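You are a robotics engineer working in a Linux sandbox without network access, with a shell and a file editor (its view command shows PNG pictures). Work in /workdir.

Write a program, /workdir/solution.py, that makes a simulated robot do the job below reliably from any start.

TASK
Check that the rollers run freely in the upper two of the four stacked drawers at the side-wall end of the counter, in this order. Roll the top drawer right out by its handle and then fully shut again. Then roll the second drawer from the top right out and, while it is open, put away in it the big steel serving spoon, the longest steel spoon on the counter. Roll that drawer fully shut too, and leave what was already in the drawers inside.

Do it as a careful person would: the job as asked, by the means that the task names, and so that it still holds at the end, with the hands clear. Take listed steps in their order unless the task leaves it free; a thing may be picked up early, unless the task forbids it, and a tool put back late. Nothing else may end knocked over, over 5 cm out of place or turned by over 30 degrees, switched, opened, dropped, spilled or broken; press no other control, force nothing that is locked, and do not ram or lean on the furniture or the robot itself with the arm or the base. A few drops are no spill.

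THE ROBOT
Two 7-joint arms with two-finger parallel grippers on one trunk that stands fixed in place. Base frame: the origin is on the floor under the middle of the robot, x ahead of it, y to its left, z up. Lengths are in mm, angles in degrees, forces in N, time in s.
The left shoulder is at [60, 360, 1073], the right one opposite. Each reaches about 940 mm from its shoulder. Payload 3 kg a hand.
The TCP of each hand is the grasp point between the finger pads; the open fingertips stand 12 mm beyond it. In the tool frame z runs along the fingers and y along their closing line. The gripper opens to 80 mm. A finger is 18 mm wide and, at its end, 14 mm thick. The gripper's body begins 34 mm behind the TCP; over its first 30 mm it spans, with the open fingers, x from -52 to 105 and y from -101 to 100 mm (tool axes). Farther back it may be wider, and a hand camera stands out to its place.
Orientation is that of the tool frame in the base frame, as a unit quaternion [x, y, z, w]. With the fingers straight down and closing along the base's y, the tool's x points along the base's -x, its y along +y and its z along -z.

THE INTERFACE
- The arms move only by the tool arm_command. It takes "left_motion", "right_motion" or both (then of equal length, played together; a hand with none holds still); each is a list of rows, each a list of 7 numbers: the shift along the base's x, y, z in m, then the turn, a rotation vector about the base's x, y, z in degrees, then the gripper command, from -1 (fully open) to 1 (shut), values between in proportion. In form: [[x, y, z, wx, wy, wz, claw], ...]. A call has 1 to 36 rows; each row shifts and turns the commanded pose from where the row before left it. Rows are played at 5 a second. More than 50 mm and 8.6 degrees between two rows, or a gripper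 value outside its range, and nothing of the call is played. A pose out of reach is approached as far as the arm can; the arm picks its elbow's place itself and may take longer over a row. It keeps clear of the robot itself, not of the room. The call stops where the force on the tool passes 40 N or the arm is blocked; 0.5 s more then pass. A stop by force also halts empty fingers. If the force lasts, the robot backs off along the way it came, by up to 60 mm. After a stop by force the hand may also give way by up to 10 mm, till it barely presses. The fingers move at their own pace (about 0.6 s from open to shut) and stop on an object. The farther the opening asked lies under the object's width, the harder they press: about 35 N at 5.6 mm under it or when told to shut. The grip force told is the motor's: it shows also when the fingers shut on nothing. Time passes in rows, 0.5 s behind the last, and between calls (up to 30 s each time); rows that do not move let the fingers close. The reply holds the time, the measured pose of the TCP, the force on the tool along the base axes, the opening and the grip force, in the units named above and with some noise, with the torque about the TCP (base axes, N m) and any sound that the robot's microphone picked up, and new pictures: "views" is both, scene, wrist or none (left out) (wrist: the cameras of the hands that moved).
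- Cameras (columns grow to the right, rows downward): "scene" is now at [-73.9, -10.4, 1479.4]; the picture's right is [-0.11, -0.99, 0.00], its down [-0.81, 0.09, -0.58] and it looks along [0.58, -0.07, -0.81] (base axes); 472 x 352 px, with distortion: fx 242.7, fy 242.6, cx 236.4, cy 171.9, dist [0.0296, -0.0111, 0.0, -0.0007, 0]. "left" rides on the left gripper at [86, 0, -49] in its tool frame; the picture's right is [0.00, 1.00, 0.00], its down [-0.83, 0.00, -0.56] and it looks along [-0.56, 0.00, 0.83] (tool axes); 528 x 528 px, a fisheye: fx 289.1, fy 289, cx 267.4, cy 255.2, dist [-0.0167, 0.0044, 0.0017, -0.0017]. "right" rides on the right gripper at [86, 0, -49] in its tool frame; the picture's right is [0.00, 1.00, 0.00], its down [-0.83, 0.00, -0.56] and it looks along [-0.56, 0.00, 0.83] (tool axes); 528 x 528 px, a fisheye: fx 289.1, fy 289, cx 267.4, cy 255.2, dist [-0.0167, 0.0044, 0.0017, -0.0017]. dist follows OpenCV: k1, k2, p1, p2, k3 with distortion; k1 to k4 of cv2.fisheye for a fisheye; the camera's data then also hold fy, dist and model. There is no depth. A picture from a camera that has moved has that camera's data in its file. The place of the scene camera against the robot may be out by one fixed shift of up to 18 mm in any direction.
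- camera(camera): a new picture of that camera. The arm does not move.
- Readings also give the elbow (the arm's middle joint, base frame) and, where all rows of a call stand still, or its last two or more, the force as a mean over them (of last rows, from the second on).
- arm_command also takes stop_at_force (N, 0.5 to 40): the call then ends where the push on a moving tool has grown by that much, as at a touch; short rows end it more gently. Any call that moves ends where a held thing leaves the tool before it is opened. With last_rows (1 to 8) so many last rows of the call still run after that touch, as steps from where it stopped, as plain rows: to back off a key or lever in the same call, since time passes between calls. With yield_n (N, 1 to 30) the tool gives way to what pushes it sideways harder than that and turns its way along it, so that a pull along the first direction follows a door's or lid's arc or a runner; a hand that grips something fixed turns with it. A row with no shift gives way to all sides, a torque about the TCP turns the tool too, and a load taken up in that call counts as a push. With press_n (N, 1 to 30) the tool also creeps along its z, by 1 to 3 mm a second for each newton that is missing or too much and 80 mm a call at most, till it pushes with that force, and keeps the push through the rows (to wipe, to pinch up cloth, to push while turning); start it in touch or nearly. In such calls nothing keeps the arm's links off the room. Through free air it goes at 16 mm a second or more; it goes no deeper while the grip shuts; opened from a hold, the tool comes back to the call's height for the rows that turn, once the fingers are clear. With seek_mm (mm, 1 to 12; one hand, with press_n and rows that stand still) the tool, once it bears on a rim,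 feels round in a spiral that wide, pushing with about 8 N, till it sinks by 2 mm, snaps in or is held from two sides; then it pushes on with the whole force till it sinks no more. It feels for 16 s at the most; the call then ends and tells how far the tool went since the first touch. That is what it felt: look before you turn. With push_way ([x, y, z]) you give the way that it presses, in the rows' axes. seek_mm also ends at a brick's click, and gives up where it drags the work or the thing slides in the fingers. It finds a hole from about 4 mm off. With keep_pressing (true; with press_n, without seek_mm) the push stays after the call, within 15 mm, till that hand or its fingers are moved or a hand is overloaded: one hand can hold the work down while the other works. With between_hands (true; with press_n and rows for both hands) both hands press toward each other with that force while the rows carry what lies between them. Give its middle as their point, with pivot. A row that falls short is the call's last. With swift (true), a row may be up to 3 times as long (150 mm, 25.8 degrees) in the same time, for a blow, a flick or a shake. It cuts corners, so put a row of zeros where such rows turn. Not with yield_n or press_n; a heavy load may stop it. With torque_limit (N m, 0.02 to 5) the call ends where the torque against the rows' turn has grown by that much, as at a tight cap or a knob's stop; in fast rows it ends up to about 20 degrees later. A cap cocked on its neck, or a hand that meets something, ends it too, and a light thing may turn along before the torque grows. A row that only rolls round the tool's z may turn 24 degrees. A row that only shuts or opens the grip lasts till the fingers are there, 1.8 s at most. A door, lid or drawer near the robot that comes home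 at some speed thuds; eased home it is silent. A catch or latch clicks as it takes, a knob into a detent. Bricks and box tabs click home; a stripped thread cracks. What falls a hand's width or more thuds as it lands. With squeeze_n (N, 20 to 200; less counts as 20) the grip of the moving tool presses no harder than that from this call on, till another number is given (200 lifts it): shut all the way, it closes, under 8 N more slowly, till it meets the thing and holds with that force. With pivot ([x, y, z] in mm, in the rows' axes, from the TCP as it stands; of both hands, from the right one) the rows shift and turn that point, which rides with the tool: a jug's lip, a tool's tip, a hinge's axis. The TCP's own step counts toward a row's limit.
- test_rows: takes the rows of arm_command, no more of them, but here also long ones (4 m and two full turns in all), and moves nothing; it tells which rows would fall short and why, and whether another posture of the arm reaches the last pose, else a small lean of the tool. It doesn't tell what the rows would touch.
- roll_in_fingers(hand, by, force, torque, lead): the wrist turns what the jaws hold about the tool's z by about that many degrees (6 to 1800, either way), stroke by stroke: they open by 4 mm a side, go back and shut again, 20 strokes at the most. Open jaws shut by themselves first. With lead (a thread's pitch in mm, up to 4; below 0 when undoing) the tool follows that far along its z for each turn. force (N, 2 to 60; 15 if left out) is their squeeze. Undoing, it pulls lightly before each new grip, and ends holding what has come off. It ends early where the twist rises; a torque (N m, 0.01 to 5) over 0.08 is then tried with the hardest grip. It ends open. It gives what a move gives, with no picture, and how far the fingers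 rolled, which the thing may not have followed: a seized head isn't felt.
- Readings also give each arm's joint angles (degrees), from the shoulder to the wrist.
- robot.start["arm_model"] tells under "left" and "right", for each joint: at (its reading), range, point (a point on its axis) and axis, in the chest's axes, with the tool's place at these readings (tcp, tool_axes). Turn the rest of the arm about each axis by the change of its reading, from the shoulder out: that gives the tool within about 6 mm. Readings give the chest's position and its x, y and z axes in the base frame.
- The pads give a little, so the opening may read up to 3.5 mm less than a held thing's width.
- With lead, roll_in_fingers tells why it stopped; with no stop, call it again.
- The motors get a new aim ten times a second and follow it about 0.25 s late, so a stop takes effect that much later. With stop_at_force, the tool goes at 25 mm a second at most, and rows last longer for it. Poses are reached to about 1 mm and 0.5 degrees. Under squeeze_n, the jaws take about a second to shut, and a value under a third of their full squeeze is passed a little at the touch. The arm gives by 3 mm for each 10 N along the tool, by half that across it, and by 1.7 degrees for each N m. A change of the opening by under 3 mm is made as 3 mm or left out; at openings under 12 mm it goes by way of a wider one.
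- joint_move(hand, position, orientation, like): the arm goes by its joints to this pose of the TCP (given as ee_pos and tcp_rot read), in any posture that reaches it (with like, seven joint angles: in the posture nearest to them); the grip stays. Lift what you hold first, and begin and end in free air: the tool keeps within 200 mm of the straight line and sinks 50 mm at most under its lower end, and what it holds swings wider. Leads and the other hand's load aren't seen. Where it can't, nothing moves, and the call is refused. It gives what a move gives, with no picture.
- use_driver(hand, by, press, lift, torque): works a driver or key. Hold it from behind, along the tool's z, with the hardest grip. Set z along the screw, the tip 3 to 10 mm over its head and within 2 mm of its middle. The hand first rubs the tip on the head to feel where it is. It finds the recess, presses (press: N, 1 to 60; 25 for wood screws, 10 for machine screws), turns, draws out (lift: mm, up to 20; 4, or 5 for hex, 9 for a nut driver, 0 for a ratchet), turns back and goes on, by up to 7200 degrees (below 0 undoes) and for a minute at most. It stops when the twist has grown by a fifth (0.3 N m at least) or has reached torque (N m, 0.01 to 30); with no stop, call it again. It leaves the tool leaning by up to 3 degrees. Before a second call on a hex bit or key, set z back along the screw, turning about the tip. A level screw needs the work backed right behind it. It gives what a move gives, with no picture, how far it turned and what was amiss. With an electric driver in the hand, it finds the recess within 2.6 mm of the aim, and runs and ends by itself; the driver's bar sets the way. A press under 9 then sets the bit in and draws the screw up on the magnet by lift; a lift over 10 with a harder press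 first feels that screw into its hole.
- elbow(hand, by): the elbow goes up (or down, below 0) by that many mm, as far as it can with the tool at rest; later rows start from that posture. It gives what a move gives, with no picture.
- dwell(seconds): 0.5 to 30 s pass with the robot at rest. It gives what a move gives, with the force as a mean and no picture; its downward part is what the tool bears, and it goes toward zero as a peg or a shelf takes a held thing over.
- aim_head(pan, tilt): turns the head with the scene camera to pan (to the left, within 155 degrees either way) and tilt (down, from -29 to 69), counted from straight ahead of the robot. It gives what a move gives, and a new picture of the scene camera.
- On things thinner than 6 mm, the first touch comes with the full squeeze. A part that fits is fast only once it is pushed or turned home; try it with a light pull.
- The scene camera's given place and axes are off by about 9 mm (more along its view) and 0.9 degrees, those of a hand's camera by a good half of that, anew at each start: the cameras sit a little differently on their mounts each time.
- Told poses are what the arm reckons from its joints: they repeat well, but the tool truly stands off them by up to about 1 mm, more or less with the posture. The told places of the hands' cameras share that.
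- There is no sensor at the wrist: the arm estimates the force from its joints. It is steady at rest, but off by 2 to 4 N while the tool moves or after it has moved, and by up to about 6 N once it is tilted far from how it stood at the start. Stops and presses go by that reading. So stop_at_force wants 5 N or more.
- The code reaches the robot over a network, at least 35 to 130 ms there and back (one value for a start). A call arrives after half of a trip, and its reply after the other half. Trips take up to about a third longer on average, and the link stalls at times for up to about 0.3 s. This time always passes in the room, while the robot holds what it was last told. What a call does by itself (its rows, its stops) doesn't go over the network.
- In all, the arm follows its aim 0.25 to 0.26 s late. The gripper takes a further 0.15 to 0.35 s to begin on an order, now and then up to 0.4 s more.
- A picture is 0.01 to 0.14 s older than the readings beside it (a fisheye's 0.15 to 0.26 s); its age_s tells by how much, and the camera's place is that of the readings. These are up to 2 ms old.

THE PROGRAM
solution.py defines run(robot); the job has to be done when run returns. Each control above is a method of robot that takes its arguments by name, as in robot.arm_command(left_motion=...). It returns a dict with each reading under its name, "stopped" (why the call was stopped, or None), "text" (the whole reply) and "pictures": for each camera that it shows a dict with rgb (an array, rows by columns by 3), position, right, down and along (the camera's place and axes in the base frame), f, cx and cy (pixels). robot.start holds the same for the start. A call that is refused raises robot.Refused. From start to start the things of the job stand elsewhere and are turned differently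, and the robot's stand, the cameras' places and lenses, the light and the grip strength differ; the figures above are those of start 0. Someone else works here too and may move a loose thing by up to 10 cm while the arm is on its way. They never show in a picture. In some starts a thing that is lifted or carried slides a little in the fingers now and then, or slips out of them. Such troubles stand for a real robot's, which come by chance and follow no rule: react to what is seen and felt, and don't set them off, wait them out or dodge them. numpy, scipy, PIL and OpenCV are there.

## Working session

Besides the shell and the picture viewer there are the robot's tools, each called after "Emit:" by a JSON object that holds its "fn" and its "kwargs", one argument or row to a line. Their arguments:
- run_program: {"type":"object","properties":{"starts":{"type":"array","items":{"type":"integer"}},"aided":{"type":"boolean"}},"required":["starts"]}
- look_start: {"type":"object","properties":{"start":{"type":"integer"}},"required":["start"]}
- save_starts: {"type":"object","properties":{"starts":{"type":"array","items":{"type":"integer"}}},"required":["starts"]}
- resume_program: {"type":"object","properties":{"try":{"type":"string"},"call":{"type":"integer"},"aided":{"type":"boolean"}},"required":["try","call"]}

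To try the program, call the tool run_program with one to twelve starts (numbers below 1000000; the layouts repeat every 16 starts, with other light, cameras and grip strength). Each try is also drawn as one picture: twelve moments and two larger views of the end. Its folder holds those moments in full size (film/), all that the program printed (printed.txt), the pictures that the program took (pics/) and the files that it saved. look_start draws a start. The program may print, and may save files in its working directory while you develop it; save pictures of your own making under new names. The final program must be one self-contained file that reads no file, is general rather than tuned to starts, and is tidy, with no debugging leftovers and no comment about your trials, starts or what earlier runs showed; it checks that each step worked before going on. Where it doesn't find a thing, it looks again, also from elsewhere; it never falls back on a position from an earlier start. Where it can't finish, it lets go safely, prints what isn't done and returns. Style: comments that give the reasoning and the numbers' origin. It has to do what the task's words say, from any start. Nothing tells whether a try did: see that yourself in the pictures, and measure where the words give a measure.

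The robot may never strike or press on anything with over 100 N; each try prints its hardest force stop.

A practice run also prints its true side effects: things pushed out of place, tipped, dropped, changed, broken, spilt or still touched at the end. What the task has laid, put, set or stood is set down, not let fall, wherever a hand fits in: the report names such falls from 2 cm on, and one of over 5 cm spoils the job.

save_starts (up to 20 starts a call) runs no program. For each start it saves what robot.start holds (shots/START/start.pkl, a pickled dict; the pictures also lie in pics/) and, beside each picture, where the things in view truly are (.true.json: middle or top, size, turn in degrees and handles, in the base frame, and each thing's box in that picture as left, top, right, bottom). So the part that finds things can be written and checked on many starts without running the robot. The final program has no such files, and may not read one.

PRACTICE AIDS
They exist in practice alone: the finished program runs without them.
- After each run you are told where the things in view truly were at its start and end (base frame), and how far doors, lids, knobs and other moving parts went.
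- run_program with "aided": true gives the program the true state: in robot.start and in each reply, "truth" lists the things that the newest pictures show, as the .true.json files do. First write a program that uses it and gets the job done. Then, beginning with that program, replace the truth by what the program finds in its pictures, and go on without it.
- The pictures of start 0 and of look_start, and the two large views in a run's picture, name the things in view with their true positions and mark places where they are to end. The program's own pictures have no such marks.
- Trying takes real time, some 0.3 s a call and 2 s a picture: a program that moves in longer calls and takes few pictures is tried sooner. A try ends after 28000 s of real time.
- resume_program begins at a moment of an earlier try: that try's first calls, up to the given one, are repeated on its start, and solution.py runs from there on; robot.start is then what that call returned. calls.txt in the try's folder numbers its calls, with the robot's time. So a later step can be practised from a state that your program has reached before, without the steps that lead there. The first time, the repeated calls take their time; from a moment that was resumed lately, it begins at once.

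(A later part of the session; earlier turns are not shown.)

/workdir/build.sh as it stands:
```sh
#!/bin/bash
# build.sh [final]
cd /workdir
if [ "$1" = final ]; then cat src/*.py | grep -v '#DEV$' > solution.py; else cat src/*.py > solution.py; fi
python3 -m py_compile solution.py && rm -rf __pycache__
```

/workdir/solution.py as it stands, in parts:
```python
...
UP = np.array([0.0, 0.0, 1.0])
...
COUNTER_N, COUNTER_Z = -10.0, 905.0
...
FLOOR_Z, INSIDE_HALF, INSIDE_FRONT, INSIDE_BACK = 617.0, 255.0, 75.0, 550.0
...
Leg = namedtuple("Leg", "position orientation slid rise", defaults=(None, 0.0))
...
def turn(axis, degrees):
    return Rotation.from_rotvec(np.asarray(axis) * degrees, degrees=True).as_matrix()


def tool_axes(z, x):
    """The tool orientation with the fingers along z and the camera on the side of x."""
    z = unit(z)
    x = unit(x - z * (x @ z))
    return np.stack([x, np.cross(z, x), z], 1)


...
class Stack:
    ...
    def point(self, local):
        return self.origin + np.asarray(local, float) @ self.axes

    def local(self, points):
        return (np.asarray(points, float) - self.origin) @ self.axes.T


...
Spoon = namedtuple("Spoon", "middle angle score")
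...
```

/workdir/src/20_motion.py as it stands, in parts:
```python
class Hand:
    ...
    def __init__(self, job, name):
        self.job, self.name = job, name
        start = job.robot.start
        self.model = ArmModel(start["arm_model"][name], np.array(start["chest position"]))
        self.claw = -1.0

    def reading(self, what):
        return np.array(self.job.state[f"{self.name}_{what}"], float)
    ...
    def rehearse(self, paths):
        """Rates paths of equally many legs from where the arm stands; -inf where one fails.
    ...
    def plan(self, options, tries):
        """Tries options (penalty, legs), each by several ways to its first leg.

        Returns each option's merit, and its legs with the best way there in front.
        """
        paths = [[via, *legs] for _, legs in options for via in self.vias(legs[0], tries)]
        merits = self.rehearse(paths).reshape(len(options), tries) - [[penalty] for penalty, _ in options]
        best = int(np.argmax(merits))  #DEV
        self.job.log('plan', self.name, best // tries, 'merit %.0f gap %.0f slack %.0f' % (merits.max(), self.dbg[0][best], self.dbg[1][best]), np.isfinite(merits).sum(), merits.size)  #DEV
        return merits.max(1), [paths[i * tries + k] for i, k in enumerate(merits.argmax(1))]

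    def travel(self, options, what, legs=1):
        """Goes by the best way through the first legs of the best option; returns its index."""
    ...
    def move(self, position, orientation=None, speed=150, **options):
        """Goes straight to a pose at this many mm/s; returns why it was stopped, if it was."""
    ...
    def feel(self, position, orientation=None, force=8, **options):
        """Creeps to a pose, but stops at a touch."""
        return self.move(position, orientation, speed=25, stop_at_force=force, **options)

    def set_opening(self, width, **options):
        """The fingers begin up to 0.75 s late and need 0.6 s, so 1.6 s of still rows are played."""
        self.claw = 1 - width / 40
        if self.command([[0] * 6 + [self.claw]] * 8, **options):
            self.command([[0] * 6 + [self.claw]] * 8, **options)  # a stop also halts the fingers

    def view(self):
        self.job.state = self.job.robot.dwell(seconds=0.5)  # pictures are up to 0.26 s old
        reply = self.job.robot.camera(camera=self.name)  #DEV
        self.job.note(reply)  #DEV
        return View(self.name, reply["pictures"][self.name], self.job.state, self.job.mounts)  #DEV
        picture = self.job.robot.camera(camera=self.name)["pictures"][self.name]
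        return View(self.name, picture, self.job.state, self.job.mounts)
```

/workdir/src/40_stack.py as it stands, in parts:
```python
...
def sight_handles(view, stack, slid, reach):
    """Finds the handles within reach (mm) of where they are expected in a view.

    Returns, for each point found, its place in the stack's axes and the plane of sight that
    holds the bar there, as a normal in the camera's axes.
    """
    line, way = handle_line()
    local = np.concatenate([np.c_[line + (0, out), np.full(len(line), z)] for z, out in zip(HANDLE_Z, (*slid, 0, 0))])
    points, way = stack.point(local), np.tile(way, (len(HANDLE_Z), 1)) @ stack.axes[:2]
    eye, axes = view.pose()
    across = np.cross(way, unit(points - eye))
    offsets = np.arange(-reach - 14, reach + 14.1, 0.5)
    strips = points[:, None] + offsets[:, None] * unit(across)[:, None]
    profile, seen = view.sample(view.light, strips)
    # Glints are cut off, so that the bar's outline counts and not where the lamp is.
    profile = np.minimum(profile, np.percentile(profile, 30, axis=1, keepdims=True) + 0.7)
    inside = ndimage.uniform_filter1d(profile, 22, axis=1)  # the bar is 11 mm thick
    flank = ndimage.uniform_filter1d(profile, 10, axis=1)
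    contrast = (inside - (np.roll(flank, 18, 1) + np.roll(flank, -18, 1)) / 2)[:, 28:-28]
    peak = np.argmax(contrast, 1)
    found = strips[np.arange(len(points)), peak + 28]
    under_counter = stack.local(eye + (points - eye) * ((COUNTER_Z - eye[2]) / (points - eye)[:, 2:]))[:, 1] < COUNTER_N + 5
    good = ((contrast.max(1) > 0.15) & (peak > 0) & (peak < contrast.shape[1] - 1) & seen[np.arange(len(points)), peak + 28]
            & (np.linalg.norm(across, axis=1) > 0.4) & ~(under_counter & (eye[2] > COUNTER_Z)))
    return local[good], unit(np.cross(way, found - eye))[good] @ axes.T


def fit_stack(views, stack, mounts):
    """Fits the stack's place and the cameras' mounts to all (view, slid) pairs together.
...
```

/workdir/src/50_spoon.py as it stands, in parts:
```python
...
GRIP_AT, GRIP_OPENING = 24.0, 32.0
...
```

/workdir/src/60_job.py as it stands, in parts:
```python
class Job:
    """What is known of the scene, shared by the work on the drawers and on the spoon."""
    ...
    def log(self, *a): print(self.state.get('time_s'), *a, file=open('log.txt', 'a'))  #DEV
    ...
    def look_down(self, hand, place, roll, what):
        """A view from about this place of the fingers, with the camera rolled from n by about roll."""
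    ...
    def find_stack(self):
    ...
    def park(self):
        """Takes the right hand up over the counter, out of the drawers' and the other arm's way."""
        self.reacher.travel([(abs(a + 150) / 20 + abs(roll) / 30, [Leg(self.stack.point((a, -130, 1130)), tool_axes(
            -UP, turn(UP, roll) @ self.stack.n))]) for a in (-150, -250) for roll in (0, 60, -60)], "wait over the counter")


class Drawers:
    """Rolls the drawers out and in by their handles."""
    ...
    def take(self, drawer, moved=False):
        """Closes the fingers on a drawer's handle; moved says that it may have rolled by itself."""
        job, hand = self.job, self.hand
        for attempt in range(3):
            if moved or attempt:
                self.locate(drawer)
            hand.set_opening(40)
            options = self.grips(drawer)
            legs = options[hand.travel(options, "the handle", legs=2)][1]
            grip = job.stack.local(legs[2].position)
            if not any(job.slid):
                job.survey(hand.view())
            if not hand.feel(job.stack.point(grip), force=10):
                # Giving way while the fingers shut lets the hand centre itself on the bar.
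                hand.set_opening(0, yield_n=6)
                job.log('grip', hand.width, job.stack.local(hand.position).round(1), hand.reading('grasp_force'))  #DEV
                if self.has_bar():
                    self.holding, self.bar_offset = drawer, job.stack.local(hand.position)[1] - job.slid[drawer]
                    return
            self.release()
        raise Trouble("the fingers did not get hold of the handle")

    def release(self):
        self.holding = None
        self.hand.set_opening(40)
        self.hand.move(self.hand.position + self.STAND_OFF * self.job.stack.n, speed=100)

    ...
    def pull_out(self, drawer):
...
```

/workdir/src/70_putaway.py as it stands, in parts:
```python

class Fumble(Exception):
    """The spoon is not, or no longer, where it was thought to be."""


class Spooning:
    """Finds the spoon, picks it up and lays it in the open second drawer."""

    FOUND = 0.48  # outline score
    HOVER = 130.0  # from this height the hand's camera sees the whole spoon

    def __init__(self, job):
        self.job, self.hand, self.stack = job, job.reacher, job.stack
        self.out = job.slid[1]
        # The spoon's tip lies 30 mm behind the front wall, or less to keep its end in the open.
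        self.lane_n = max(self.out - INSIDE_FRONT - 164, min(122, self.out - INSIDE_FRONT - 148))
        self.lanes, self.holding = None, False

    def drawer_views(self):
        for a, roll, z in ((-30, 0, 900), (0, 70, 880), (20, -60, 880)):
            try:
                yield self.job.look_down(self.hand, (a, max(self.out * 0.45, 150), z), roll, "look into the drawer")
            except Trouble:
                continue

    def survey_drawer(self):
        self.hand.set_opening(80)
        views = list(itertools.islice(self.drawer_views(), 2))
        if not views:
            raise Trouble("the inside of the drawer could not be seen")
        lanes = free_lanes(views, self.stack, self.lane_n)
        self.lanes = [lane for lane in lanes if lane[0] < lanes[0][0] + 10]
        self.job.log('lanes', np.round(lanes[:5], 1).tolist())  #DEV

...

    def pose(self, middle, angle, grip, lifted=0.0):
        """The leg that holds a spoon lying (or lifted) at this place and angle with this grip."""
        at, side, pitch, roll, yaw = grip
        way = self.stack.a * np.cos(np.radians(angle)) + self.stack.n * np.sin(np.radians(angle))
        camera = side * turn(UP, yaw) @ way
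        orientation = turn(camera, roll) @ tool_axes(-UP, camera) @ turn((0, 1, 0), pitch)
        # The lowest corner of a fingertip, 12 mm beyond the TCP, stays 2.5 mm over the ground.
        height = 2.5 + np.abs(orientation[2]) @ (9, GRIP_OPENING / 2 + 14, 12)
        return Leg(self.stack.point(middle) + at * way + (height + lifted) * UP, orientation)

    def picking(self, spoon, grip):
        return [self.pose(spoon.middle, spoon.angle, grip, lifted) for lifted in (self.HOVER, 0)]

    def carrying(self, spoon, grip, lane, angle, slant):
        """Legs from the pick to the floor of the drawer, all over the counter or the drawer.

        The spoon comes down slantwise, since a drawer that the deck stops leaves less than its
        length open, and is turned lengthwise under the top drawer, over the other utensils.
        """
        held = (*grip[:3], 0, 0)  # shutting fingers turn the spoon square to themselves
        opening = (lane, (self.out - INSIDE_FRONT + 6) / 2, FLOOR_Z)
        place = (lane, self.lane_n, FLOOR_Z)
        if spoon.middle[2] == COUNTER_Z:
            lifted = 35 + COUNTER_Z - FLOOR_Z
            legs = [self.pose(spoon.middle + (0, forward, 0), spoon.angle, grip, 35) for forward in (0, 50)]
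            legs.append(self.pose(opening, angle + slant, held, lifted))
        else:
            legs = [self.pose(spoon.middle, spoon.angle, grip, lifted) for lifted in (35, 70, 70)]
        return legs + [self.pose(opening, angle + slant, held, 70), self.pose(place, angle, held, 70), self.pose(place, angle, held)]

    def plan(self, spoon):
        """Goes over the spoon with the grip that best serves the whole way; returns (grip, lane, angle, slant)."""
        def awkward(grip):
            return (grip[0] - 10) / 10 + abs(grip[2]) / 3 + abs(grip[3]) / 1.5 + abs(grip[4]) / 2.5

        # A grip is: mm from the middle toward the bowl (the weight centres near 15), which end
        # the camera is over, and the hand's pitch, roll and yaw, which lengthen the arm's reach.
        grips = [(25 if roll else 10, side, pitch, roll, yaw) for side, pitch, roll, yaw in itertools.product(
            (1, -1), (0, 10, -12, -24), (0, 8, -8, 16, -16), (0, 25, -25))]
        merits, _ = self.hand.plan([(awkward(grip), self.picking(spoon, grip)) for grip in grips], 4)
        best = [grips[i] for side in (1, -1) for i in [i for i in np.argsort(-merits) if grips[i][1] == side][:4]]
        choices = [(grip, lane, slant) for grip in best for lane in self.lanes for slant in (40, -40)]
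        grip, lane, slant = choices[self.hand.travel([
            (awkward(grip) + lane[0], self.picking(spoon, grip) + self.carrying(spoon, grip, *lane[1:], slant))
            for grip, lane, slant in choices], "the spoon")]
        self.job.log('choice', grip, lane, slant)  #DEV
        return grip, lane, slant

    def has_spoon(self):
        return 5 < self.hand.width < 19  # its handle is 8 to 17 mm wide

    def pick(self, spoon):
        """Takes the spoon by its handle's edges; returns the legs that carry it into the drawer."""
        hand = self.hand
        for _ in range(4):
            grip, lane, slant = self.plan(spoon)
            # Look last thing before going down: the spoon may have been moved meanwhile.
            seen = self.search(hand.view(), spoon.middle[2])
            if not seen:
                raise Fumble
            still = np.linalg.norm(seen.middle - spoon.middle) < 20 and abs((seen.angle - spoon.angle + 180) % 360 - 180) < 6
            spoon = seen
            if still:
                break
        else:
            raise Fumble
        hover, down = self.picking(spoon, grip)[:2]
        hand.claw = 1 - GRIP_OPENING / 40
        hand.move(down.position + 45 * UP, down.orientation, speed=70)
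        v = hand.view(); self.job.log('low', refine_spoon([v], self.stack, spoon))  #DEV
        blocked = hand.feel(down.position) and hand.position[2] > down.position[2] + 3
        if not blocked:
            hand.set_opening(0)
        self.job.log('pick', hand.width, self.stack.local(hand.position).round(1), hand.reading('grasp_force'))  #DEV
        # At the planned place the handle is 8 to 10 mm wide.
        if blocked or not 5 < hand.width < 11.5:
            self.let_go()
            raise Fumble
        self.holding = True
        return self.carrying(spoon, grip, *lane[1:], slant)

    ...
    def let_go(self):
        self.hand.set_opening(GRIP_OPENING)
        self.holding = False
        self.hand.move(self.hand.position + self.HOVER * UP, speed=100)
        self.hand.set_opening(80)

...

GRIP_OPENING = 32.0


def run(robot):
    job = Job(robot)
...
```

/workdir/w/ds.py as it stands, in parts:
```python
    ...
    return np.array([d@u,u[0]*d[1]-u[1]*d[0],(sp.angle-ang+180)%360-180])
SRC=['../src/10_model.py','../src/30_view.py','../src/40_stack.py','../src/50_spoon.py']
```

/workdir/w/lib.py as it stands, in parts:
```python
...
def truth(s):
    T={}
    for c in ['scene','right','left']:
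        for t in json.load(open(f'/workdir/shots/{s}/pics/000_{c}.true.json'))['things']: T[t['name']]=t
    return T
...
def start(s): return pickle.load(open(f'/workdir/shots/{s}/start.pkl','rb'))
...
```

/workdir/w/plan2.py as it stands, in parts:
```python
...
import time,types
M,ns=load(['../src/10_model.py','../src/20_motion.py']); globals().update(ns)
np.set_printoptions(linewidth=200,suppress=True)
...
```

```bash
cd /workdir && python3 - <<'E'
s=open('src/70_putaway.py').read()
a=s.index("    def pose(self"); b=s.index("    def has_spoon")
s=s[:a]+'''    def pose(self, middle, angle, grip, lifted=0.0):
        """The leg that holds a spoon, lying or lifted at this place and angle, with this grip."""
        way = self.stack.a * np.cos(np.radians(angle)) + self.stack.n * np.sin(np.radians(angle))
        level_way = turn(UP, grip.yaw) @ way
        orientation = turn(level_way, grip.roll) @ tool_axes(-UP, grip.side * level_way) @ turn((0, 1, 0), grip.pitch)
        # The fingertips' lowest corner stays 4 mm over the ground, or 2 mm where the hand leans.
        height = max(16, 2 + np.abs(orientation[2]) @ (9, GRIP_OPENING / 2 + 14, 12))
        return Leg(self.stack.point(middle) + GRIP_AT * way + (height + lifted) * UP, orientation)

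    def picking(self, spoon, grip):
        return [self.pose(spoon.middle, spoon.angle, grip, lifted) for lifted in (self.HOVER, 0)]

    def carrying(self, spoon, grip, lane):
        """Legs from the pick to the floor of the drawer, all over the counter or the drawer."""
        # Shutting fingers turn the spoon square to themselves, so only their pitch is kept.
        held = grip._replace(roll=-lane.lean * np.sign(lane.angle), yaw=0)
        place = np.array([lane.a, self.lane_n, FLOOR_Z])
        # A drawer that the deck stops leaves less than the spoon's length open. The spoon then
        # comes down slantwise, and is turned under the top drawer, over the other utensils.
        entry, slant = place, 0
        if self.lane_n < 165:
            entry = np.array([lane.a, (self.out - INSIDE_FRONT + 6) / 2, FLOOR_Z])
            slant = 40 * np.sign(np.sin(np.radians(spoon.angle - lane.angle)) + 1e-6)
        if spoon.middle[2] >= COUNTER_Z:
            # Forward first, so that the turning spoon keeps off the dishes behind.
            legs = [self.pose(spoon.middle + (0, forward, 0), spoon.angle, grip, 35) for forward in (0, 40)]
            legs.append(self.pose(entry, lane.angle + slant, held, 35 + COUNTER_Z - FLOOR_Z))
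        else:
            # To the drawer's middle first, where it can turn without meeting a wall.
            middle = (np.clip(spoon.middle[0], -100, 100), entry[1], FLOOR_Z)
            legs = [self.pose((*at[:2], FLOOR_Z), spoon.angle, grip, 75) for at in (spoon.middle, middle)]
        if slant:
            legs.append(self.pose(entry, lane.angle + slant, held, 75))
        return legs + [self.pose(place, lane.angle, held, lifted) for lifted in (75, 0)]

    def plan(self, spoon):
        """Goes over the spoon with the grip that best serves the whole way; returns it and the lane."""
        def awkward(grip):
            return abs(grip.pitch) / 3 + abs(grip.roll) / 1.5 + abs(grip.yaw) / 2.5

        grips = [Grip(*grip) for grip in itertools.product((1, -1), (0, 10, -12, -24), (0, 8, -8, 16, -16), (0, 25, -25))]
        merits, _ = self.hand.plan([(awkward(grip), self.picking(spoon, grip)) for grip in grips], 4)
        ranked = [grips[i] for i in np.argsort(-merits)]
        best = [grip for side in (1, -1) for grip in [grip for grip in ranked if grip.side == side][:4]]
        choices = list(itertools.product(best, self.lanes))
        options = [(awkward(grip) + lane.cost, self.picking(spoon, grip) + self.carrying(spoon, grip, lane)) for grip, lane in choices]
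        grip, lane = choices[self.hand.travel(options, "the spoon")]
        self.job.log('choice', grip, '%.1f:%d/%d/%d' % lane)  #DEV
        return grip, lane

'''+s[b:]
s=s.replace("grip, lane, slant = self.plan(spoon)","grip, lane = self.plan(spoon)").replace("self.carrying(spoon, grip, *lane[1:], slant)","self.carrying(spoon, grip, lane)")
s=s.replace("GRIP_OPENING = 32.0\n\n\n","").replace("HOVER = 130.0","HOVER = 150.0")
s=s.replace('''class Fumble(''','''# A way to hold the spoon: whether the camera is over the bowl (1) or the handle (-1), and the
# hand's pitch, roll and yaw in degrees against the spoon, which lengthen the arm's reach.
Grip = namedtuple("Grip", "side pitch roll yaw")


class Fumble(''')
s=s.replace("np.round(lanes[:5], 1).tolist()","' '.join('%.1f:%d/%d/%d' % l for l in self.lanes)")
s=s.replace("lane[0] < lanes[0][0] + 10","lane.cost < lanes[0].cost + 8")
open('src/70_putaway.py','w').write(s)
s=open('src/20_motion.py').read()
s=s.replace("        self.claw = -1.0\n","        self.claw = -1.0\n        self.dbg = [np.zeros(9999)] * 2  #DEV\n")
s=s.replace("        self.job.log('plan', self.name, best","        if np.isfinite(merits.max()): self.job.log('plan', self.name, best")
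open('src/20_motion.py','w').write(s)
s=open('src/40_stack.py').read()
old=s[s.index("    under_counter ="):s.index("    return local[good]")]
s=s.replace(old,'''    good = ((contrast.max(1) > 0.15) & (peak > 0) & (peak < contrast.shape[1] - 1)
            & seen[np.arange(len(points)), peak + 28] & (np.linalg.norm(across, axis=1) > 0.4))
    if eye[2] > COUNTER_Z:  # from above, the counter's edge may hide a handle
        at_counter = eye + (points - eye) * (COUNTER_Z - eye[2]) / (points - eye)[:, 2:]
        good &= stack.local(at_counter)[:, 1] > COUNTER_N + 5
''')
open('src/40_stack.py','w').write(s)
s=open('src/60_job.py').read()
s=s.replace('''                # Giving way while the fingers shut lets the hand centre itself on the bar.
                hand.set_opening(0, yield_n=6)
''','''                # Shutting softly and giving way lets the hand centre itself on the bar.
                hand.set_opening(0, yield_n=6, squeeze_n=20)
                hand.set_opening(0, yield_n=6, squeeze_n=200)
''')
open('src/60_job.py','w').write(s)
E
cat > w/exp_collect.py <<'E'


def run(robot):
    job = Job(robot); job.find_stack(); job.park(); drawers = Drawers(job); drawers.pull_out(1)
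    if drawers.hand is job.reacher: drawers.release()
    S = Spooning(job); S.survey_drawer(); hand = S.hand; st = job.stack
    rng = np.random.default_rng(int(abs(robot.start['pictures']['scene']['f']) * 1000))
    def true():
        t = job.truth['serving spoon']; u = turn(UP, t['yaw']) @ [1, 0, 0] @ st.axes.T
        return Spoon(np.r_[st.local(t['centre'])[:2], COUNTER_Z], np.degrees(np.arctan2(u[1], u[0])), 1)
    for i in range(3):
        try:
            job.look_down(hand, (-150, -130, 1130), 0, 'x')
            if i == 1: job.look_down(hand, (-200, -130, 1130), 70, 'x')
            sp = true(); grip, lane = S.plan(sp); hand.view(); sp = true()
            down = S.picking(sp, grip)[1]; hand.move(down.position + 70 * UP, down.orientation); hand.view(); hand.claw = 1 - GRIP_OPENING / 40
            sp = true(); down = S.picking(sp, grip)[1]; hand.move(down.position + 25 * UP, down.orientation, speed=50); hand.view()
            if np.linalg.norm(true().middle - sp.middle) > 5: hand.move(hand.position + 100 * UP); hand.set_opening(80); continue
            hand.feel(down.position); hand.set_opening(0); job.log('pick', hand.width)
            legs = S.carrying(sp, grip, lane)
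            hand.move(legs[0].position, speed=110); job.log('w', hand.width); hand.view(); job.log('w', hand.width)
            if i < 2:
                for k in range(20):
                    m = np.array([rng.uniform(-240, -40), rng.uniform(-190, -70), COUNTER_Z]); ang = sp.angle + rng.uniform(-100, 100)
                    path = [S.pose(m, ang, grip._replace(yaw=0, roll=0), z) for z in (35, rng.choice([3, 25]), 150)]
                    if hand.rehearse([path])[0] > 35 and m[1] + 134 * abs(np.sin(np.radians(ang))) < 0 and m[1] - 134 * abs(np.sin(np.radians(ang))) > -290: break
                else: path = [legs[0], legs[0]]
                for leg in path[:2]: hand.move(leg.position, leg.orientation, speed=110)
                S.let_go()
            else:
                hand.move(legs[1].position, legs[1].orientation); t = rng.uniform(0.6, 1.0)
                Rm = Rotation.from_rotvec(t * Rotation.from_matrix(legs[2].orientation @ hand.orientation.T).as_rotvec()).as_matrix() @ hand.orientation
                hand.move(hand.position + t * (legs[2].position - hand.position), Rm); hand.set_opening(80); job.log(job.state['heard'])
                list(S.drawer_views()); job.look_down(hand, (-150, -130, 1130), 0, 'x'); job.look_down(hand, (-350, -130, 1130), 0, 'x')
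        except Trouble as e:
            job.log('TROUBLE', e); print(e)
E
./build.sh; cat w/exp_collect.py >> solution.py
```

```text
(no output)
```

Emit:
{"fn": "run_program", "kwargs": {
  "starts": [17,19,23,24,26,27],
  "aided": true
}}

```text
start 17: the program ran to its end; ended at 193 s after 117 calls; force stops 0; side effects: drawers drawer3 is still touched; serving spoon was dropped, not set down; serving spoon was let fall 33 cm into its place; picture: runs/012_start17/film.png
truly, at the start (base frame, mm): top drawer middle [983.0, -151.0, 779.0], slid to 0.0 (shut 0.0, open 475.0); second drawer middle [983.0, -151.0, 635.0], slid to 0.0 (shut 0.0, open 475.0); serving spoon middle [736.0, -107.0, 916.0], turned 50.0 degrees
truly, at the end (base frame, mm): top drawer middle [983.0, -151.0, 779.0], slid to 0.0 (shut 0.0, open 475.0); second drawer middle [647.0, 184.0, 635.0], slid to 474.1 (shut 0.0, open 475.0); serving spoon middle [571.0, 110.0, 628.0], turned 134.0 degrees; second drawer inside top [694.0, 137.0, 617.0], turned -135.0 degrees; potato masher middle [630.0, 145.0, 647.0], turned -45.0 degrees; rolling pin middle [567.0, 10.0, 644.0], turned -45.0 degrees; slotted spoon middle [729.0, 215.0, 628.0], turned -44.0 degrees; turner middle [807.0, 293.0, 626.0], turned -45.0 degrees
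truly, parts that move: top drawer slides from 0 (shut) to 475 (open) mm: 0 at the start, 0 to 0 on the way, 0 at the end; second drawer slides from 0 (shut) to 475 (open) mm: 0 at the start, 0 to 475 on the way, 474.1 at the end; third drawer slides from 0 (shut) to 475 (open) mm: 0 at the start, 0 to 0 on the way, 0 at the end; store cupboard drawer slides from 0 (shut) to 475 (open) mm: -0 at the start, -0 to -0 on the way, -0 at the end; kitchen scale tare button slides from 0 (shut) to 2 (open) mm: -0 at the start, -0 to -0 on the way, -0 at the end
the right arm has no clear way to x

start 19: the program ran to its end; ended at 190 s after 117 calls; force stops 0; side effects: drawers drawer3 is still touched; serving spoon was dropped, not set down; serving spoon was let fall 32 cm into its place; picture: runs/012_start19/film.png
truly, at the start (base frame, mm): top drawer middle [983.0, -151.0, 779.0], slid to 0.0 (shut 0.0, open 475.0); second drawer middle [983.0, -151.0, 635.0], slid to 0.0 (shut 0.0, open 475.0); serving spoon middle [788.0, -202.0, 916.0], turned 169.0 degrees
truly, at the end (base frame, mm): top drawer middle [983.0, -151.0, 779.0], slid to 0.0 (shut 0.0, open 475.0); second drawer middle [647.0, 185.0, 635.0], slid to 475.0 (shut 0.0, open 475.0); serving spoon middle [578.0, 107.0, 628.0], turned 137.0 degrees; second drawer inside top [694.0, 138.0, 617.0], turned -135.0 degrees; potato masher middle [630.0, 145.0, 647.0], turned -45.0 degrees; slotted spoon middle [729.0, 216.0, 628.0], turned -44.0 degrees; turner middle [806.0, 294.0, 626.0], turned -45.0 degrees; rolling pin middle [566.0, 11.0, 644.0], turned -45.0 degrees
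truly, parts that move: top drawer slides from 0 (shut) to 475 (open) mm: 0 at the start, 0 to 0 on the way, 0 at the end; second drawer slides from 0 (shut) to 475 (open) mm: 0 at the start, 0 to 475 on the way, 475 at the end; third drawer slides from 0 (shut) to 475 (open) mm: 0 at the start, 0 to 0 on the way, 0 at the end; store cupboard drawer slides from 0 (shut) to 475 (open) mm: -0 at the start, -0 to -0 on the way, -0 at the end; kitchen scale tare button slides from 0 (shut) to 2 (open) mm: -0 at the start, -0 to -0 on the way, -0 at the end
the right arm has no clear way to x

start 23: the program crashed; ended at 183 s after 107 calls; force stops 0; side effects: serving spoon was dropped, not set down; serving spoon was let fall 27 cm into its place; picture: runs/012_start23/film.png
truly, at the start (base frame, mm): top drawer middle [588.0, -802.0, 779.0], slid to 0.0 (shut 0.0, open 475.0); second drawer middle [588.0, -802.0, 635.0], slid to 0.0 (shut 0.0, open 475.0); serving spoon middle [411.0, -648.0, 916.0], turned -26.0 degrees
truly, at the end (base frame, mm): top drawer middle [588.0, -802.0, 779.0], slid to 0.0 (shut 0.0, open 475.0); second drawer middle [588.0, -327.0, 635.0], slid to 474.9 (shut 0.0, open 475.0); serving spoon middle [562.0, -457.0, 672.0], turned -133.0 degrees; second drawer inside top [588.0, -393.0, 617.0], turned -180.0 degrees; rolling pin middle [408.0, -393.0, 644.0], turned -90.0 degrees; potato masher middle [551.0, -331.0, 647.0], turned -90.0 degrees; slotted spoon middle [668.0, -363.0, 628.0], turned -89.0 degrees; turner middle [778.0, -363.0, 626.0], turned -90.0 degrees
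truly, parts that move: top drawer slides from 0 (shut) to 475 (open) mm: 0 at the start, 0 to 0 on the way, 0 at the end; second drawer slides from 0 (shut) to 475 (open) mm: 0 at the start, 0 to 474.9 on the way, 474.9 at the end; third drawer slides from 0 (shut) to 475 (open) mm: 0 at the start, 0 to 0 on the way, 0 at the end
Traceback (most recent call last):
  File "solution.py", line 1066, in run
    hand.move(hand.position + t * (legs[2].position - hand.position), Rm); hand.set_opening(80); job.log(job.state['heard'])
                                                                                                         ~~~~~~~~~^^^^^^^^^
KeyError: 'heard'

start 24: the program ran to its end; ended at 194 s after 118 calls; force stops 0; side effects: drawers drawer3 is still touched; serving spoon was dropped, not set down; serving spoon was let fall 32 cm into its place; picture: runs/012_start24/film.png
truly, at the start (base frame, mm): top drawer middle [983.0, -222.0, 779.0], slid to 0.0 (shut 0.0, open 475.0); second drawer middle [983.0, -222.0, 635.0], slid to 0.0 (shut 0.0, open 475.0); serving spoon middle [843.0, -223.0, 916.0], turned 107.0 degrees
truly, at the end (base frame, mm): top drawer middle [983.0, -222.0, 779.0], slid to 0.0 (shut 0.0, open 475.0); second drawer middle [647.0, 114.0, 635.0], slid to 474.9 (shut 0.0, open 475.0); serving spoon middle [634.0, -25.0, 628.0], turned 146.0 degrees; second drawer inside top [694.0, 67.0, 617.0], turned -135.0 degrees; potato masher middle [630.0, 75.0, 647.0], turned -45.0 degrees; slotted spoon middle [729.0, 145.0, 628.0], turned -44.0 degrees; turner middle [806.0, 223.0, 626.0], turned -45.0 degrees; rolling pin middle [566.0, -60.0, 644.0], turned -45.0 degrees
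truly, parts that move: top drawer slides from 0 (shut) to 475 (open) mm: 0 at the start, 0 to 0 on the way, 0 at the end; second drawer slides from 0 (shut) to 475 (open) mm: 0 at the start, 0 to 474.9 on the way, 474.9 at the end; third drawer slides from 0 (shut) to 475 (open) mm: 0 at the start, 0 to 0 on the way, 0 at the end; store cupboard drawer slides from 0 (shut) to 475 (open) mm: -0 at the start, -0 to -0 on the way, -0 at the end; kitchen scale tare button slides from 0 (shut) to 2 (open) mm: -0 at the start, -0 to -0 on the way, -0 at the end
the right arm has no clear way to x

start 26: the program crashed; ended at 160 s after 98 calls; force stops 0; side effects: drawers drawer3 is still touched; serving spoon was let fall 3 cm into its place; picture: runs/012_start26/film.png
truly, at the start (base frame, mm): top drawer middle [983.0, -222.0, 779.0], slid to 0.0 (shut 0.0, open 475.0); second drawer middle [983.0, -222.0, 635.0], slid to 0.0 (shut 0.0, open 475.0); serving spoon middle [832.0, -320.0, 916.0], turned -149.0 degrees
truly, at the end (base frame, mm): top drawer middle [983.0, -222.0, 779.0], slid to 0.0 (shut 0.0, open 475.0); second drawer middle [648.0, 113.0, 635.0], slid to 473.3 (shut 0.0, open 475.0); serving spoon middle [755.0, -227.0, 916.0], turned -134.0 degrees; second drawer inside top [695.0, 66.0, 617.0], turned -135.0 degrees; potato masher middle [631.0, 73.0, 647.0], turned -45.0 degrees; slotted spoon middle [730.0, 144.0, 628.0], turned -44.0 degrees; rolling pin middle [568.0, -61.0, 644.0], turned -45.0 degrees; turner middle [808.0, 222.0, 626.0], turned -45.0 degrees; carrot dish middle [1056.0, -381.0, 937.0], turned -135.0 degrees
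truly, parts that move: top drawer slides from 0 (shut) to 475 (open) mm: 0 at the start, 0 to 0 on the way, 0 at the end; second drawer slides from 0 (shut) to 475 (open) mm: 0 at the start, 0 to 474.4 on the way, 473.3 at the end; third drawer slides from 0 (shut) to 475 (open) mm: 0 at the start, 0 to 0 on the way, 0 at the end; kitchen scale tare button slides from 0 (shut) to 2 (open) mm: -0 at the start, -0 to -0 on the way, -0 at the end; store cupboard drawer slides from 0 (shut) to 475 (open) mm: -0 at the start, -0 to -0 on the way, -0 at the end
Traceback (most recent call last):
  File "solution.py", line 1066, in run
    hand.move(hand.position + t * (legs[2].position - hand.position), Rm); hand.set_opening(80); job.log(job.state['heard'])
                                                                                                         ~~~~~~~~~^^^^^^^^^
KeyError: 'heard'

start 27: the program crashed; ended at 174 s after 106 calls; force stops 0; side effects: drawers drawer3 is still touched; serving spoon was let fall 3 cm into its place; picture: runs/012_start27/film.png
truly, at the start (base frame, mm): top drawer middle [983.0, -222.0, 779.0], slid to 0.0 (shut 0.0, open 475.0); second drawer middle [983.0, -222.0, 635.0], slid to 0.0 (shut 0.0, open 475.0); serving spoon middle [874.0, -246.0, 916.0], turned -148.0 degrees
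truly, at the end (base frame, mm): top drawer middle [983.0, -222.0, 779.0], slid to 0.0 (shut 0.0, open 475.0); second drawer middle [647.0, 114.0, 635.0], slid to 475.0 (shut 0.0, open 475.0); serving spoon middle [816.0, -204.0, 916.0], turned -134.0 degrees; second drawer inside top [694.0, 67.0, 617.0], turned -135.0 degrees; potato masher middle [630.0, 74.0, 647.0], turned -45.0 degrees; slotted spoon middle [729.0, 145.0, 628.0], turned -44.0 degrees; rolling pin middle [566.0, -60.0, 644.0], turned -45.0 degrees; turner middle [806.0, 223.0, 626.0], turned -45.0 degrees
truly, parts that move: top drawer slides from 0 (shut) to 475 (open) mm: 0 at the start, 0 to 0 on the way, 0 at the end; second drawer slides from 0 (shut) to 475 (open) mm: 0 at the start, 0 to 475 on the way, 475 at the end; third drawer slides from 0 (shut) to 475 (open) mm: 0 at the start, 0 to 0 on the way, 0 at the end
Traceback (most recent call last):
  File "solution.py", line 1066, in run
    hand.move(hand.position + t * (legs[2].position - hand.position), Rm); hand.set_opening(80); job.log(job.state['heard'])
                                                                                                         ~~~~~~~~~^^^^^^^^^
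KeyError: 'heard'
```

```bash
cd /workdir && sed -i "s/job.state\['heard'\]/job.state.get('heard')/" w/exp_collect.py && ./build.sh && cat w/exp_collect.py >> solution.py; for k in 26 27; do echo == $k; grep -A200 lanes runs/012_start$k/log.txt | grep -v ' at x' | cut -c1-150; done; grep -h 'grip\|stop left' runs/012*/log.txt | cut -c1-100
```

```text
== 26
65.5 lanes 0.6:25/-90/0 0.6:130/90/0 0.9:20/90/0 1.0:130/-90/0 2.7:-105/90/9 2.8:20/90/9 2.8:130/90/-9 2.8:25/-90/-9 2.8:25/-90/9 2.9:130/90/9 3.1:20/
65.5 plan right 0 merit 56 gap 95 slack 20 86 108
71.5     true spoon [-179. -209.  916.] 165 tilt 0 [905.0, 927.0]
71.5 plan right 9 merit 37 gap 21 slack 21 165 480
71.5 plan right 4 merit 31 gap 20 slack 21 69 448
77.8 at the spoon [-203. -204. 1077.] [  2.  34.   6.  71. -19.  69. -19.] miss 0.7
77.8 choice Grip(side=1, pitch=0, roll=16, yaw=0) 2.7:-105/90/9
78.9     true spoon [-179. -209.  916.] 165 tilt 0 [905.0, 927.0]
81.3     true spoon [-179. -209.  916.] 165 tilt 0 [905.0, 927.0]
84.2     true spoon [-204. -124.  916.] 154 tilt 17 [897.0, 936.0]
88.9 plan right 0 merit 57 gap 138 slack 20 84 108
93.8     true spoon [-204. -124.  916.] 154 tilt 17 [897.0, 936.0]
93.8 plan right 0 merit 57 gap 208 slack 20 82 108
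98.5     true spoon [-204. -124.  916.] 154 tilt 17 [897.0, 936.0]
98.5 plan right 0 merit 57 gap 47 slack 42 324 480
98.5 plan right 4 merit 43 gap 20 slack 27 80 448
104.4 at the spoon [-226. -114. 1071.] [ -2.  23.  10.  87.  -5.  70. -11.] miss 0.5
104.4 choice Grip(side=1, pitch=0, roll=0, yaw=0) 2.7:-105/90/9
105.5     true spoon [-204. -124.  916.] 154 tilt 17 [897.0, 936.0]
108.1     true spoon [-204. -124.  916.] 154 tilt 17 [897.0, 936.0]
110.9     true spoon [-204. -124.  916.] 154 tilt 17 [897.0, 936.0]
115.5 pick 8.0
116.5 w 8.0
117.6     true spoon [-205. -126.  951.] 155 tilt 12 [934.0, 968.0]
117.6 w 8.0
128.2 plan right 0 merit 56 gap 163 slack 20 74 108
133.4     true spoon [-188. -169.  916.] -173 tilt 13 [898.0, 934.0]
133.4 plan right 3 merit 51 gap 30 slack 20 220 480
133.4 plan right 32 merit 42 gap 20 slack 20 77 448
141.2 at the spoon [-211. -173. 1070.] [ -7.  35.  15.  69.  -9.  77. -45.] miss 0.6
141.2 choice Grip(side=1, pitch=0, roll=0, yaw=0) 2.7:-105/90/9
142.3     true spoon [-188. -169.  916.] -173 tilt 13 [898.0, 934.0]
144.7     true spoon [-188. -169.  916.] -173 tilt 13 [898.0, 934.0]
147.6     true spoon [-188. -169.  916.] -173 tilt 13 [898.0, 934.0]
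151.9 pick 8.0
153.0 w 8.0
154.1     true spoon [-187. -170.  951.] -173 tilt 9 [935.0, 966.0]
154.1 w 8.0
157.3   stop right [-182.2  -25.8  957. ] 0.0 stopped in row 4 (right hand): the held thing left the tool; the commanded pose is now the measured one 
== 27
65.4 lanes 0.7:130/90/0 1.6:20/90/0 1.7:25/-90/0 1.8:125/-90/0 3.0:130/90/-9 3.0:130/90/9 3.2:-105/90/9 3.7:20/90/9 3.8:20/90/-9 3.9:25/-90/-9 3.9:25/
65.4 plan right 0 merit 56 gap 94 slack 23 86 108
71.4     true spoon [ -93. -188.  916.] 167 tilt 0 [905.0, 927.0]
71.4 plan right 33 merit 41 gap 25 slack 22 99 480
71.4 plan right 53 merit 32 gap 15 slack 23 57 448
77.7 at the spoon [-116. -183. 1072.] [ -4.  46.  19.  54.  -9.  70. -22.] miss 1.1
77.7 choice Grip(side=1, pitch=-12, roll=0, yaw=0) 3.9:-95/-90/9
78.8     true spoon [ -93. -188.  916.] 167 tilt 0 [905.0, 927.0]
81.3     true spoon [-150. -172.  916.] 167 tilt 3 [904.0, 928.0]
84.8     true spoon [-150. -172.  916.] 167 tilt 3 [904.0, 928.0]
89.1 pick 8.2
90.2 w 8.2
91.3     true spoon [-150. -172.  950.] 167 tilt 0 [939.0, 961.0]
91.3 w 8.2
102.3 plan right 0 merit 56 gap 184 slack 23 68 108
108.1     true spoon [-135. -103.  916.] -168 tilt 0 [905.0, 927.0]
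108.1 plan right 0 merit 57 gap 208 slack 24 82 108
113.0     true spoon [-135. -103.  916.] -168 tilt 0 [905.0, 927.0]
113.0 plan right 0 merit 57 gap 47 slack 43 265 480
113.0 plan right 6 merit 42 gap 20 slack 20 77 448
118.1 at the spoon [-158. -109. 1071.] [ -8.  35.  26.  71. -16.  77. -40.] miss 0.5
118.1 choice Grip(side=1, pitch=0, roll=0, yaw=0) 3.2:-105/90/9
119.2     true spoon [-135. -103.  916.] -168 tilt 0 [905.0, 927.0]
121.7     true spoon [-135. -103.  916.] -168 tilt 0 [905.0, 927.0]
124.6     true spoon [-135. -103.  916.] -168 tilt 0 [905.0, 927.0]
128.9 pick 7.9
129.9 w 7.9
131.1     true spoon [-135. -103.  950.] -168 tilt 0 [939.0, 961.0]
131.1 w 7.9
141.2 plan right 0 merit 56 gap 164 slack 23 82 108
146.3     true spoon [-114. -116.  916.] -179 tilt 0 [905.0, 927.0]
146.3 plan right 0 merit 56 gap 47 slack 23 185 480
146.3 plan right 6 merit 42 gap 20 slack 22 70 448
153.5 at the spoon [-137. -117. 1070.] [ -4.  42.  24.  61. -16.  81. -29.] miss 1.6
153.5 choice Grip(side=1, pitch=0, roll=0, yaw=0) 3.2:-105/90/9
154.6     true spoon [-114. -116.  916.] -179 tilt 0 [905.0, 927.0]
157.1     true spoon [-114. -116.  916.] -179 tilt 0 [905.0, 927.0]
159.9     true spoon [-114. -116.  916.] -179 tilt 0 [905.0, 927.0]
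164.7 pick 7.9
166.0   stop right [-138.3 -116.9  956.5] 0.0 stopped in row 2 (right hand): the held thing left the tool; the commanded pose is now the measured one 
166.0 w 0.0
167.1     true spoon [-104. -117.  916.] -179 tilt 3 [904.0, 928.0]
167.1 w 0.0
44.2 grip 10.8 [-45.4   3.  655. ] 19.7
52.6   stop left [-42.9 481.7 655.9] 10.8 stopped in row 12 (left hand): the force on the tool chang
43.6 grip 10.9 [-46.2   2.8 654.4] 29.0
52.0   stop left [-43.3 478.1 654.2] 10.9 stopped in row 11 (left hand): the force on the tool chang
41.9 grip 11.1 [-45.2   2.1 653.9] 20.0
44.3 grip 10.9 [-44.8   2.9 654.4] 35.2
52.9   stop left [-46.5 478.  654.5] 10.9 stopped in row 11 (left hand): the force on the tool chang
44.5 grip 11.0 [-45.1   3.6 654.4] 21.0
53.1   stop left [-42.1 482.  654.6] 11.0 stopped in row 12 (left hand): the force on the tool chang
44.8 grip 10.9 [-45.2   1.8 653.5] 28.9
53.2   stop left [-45.7 477.3 653.9] 10.9 stopped in row 10 (left hand): the force on the tool chang
```

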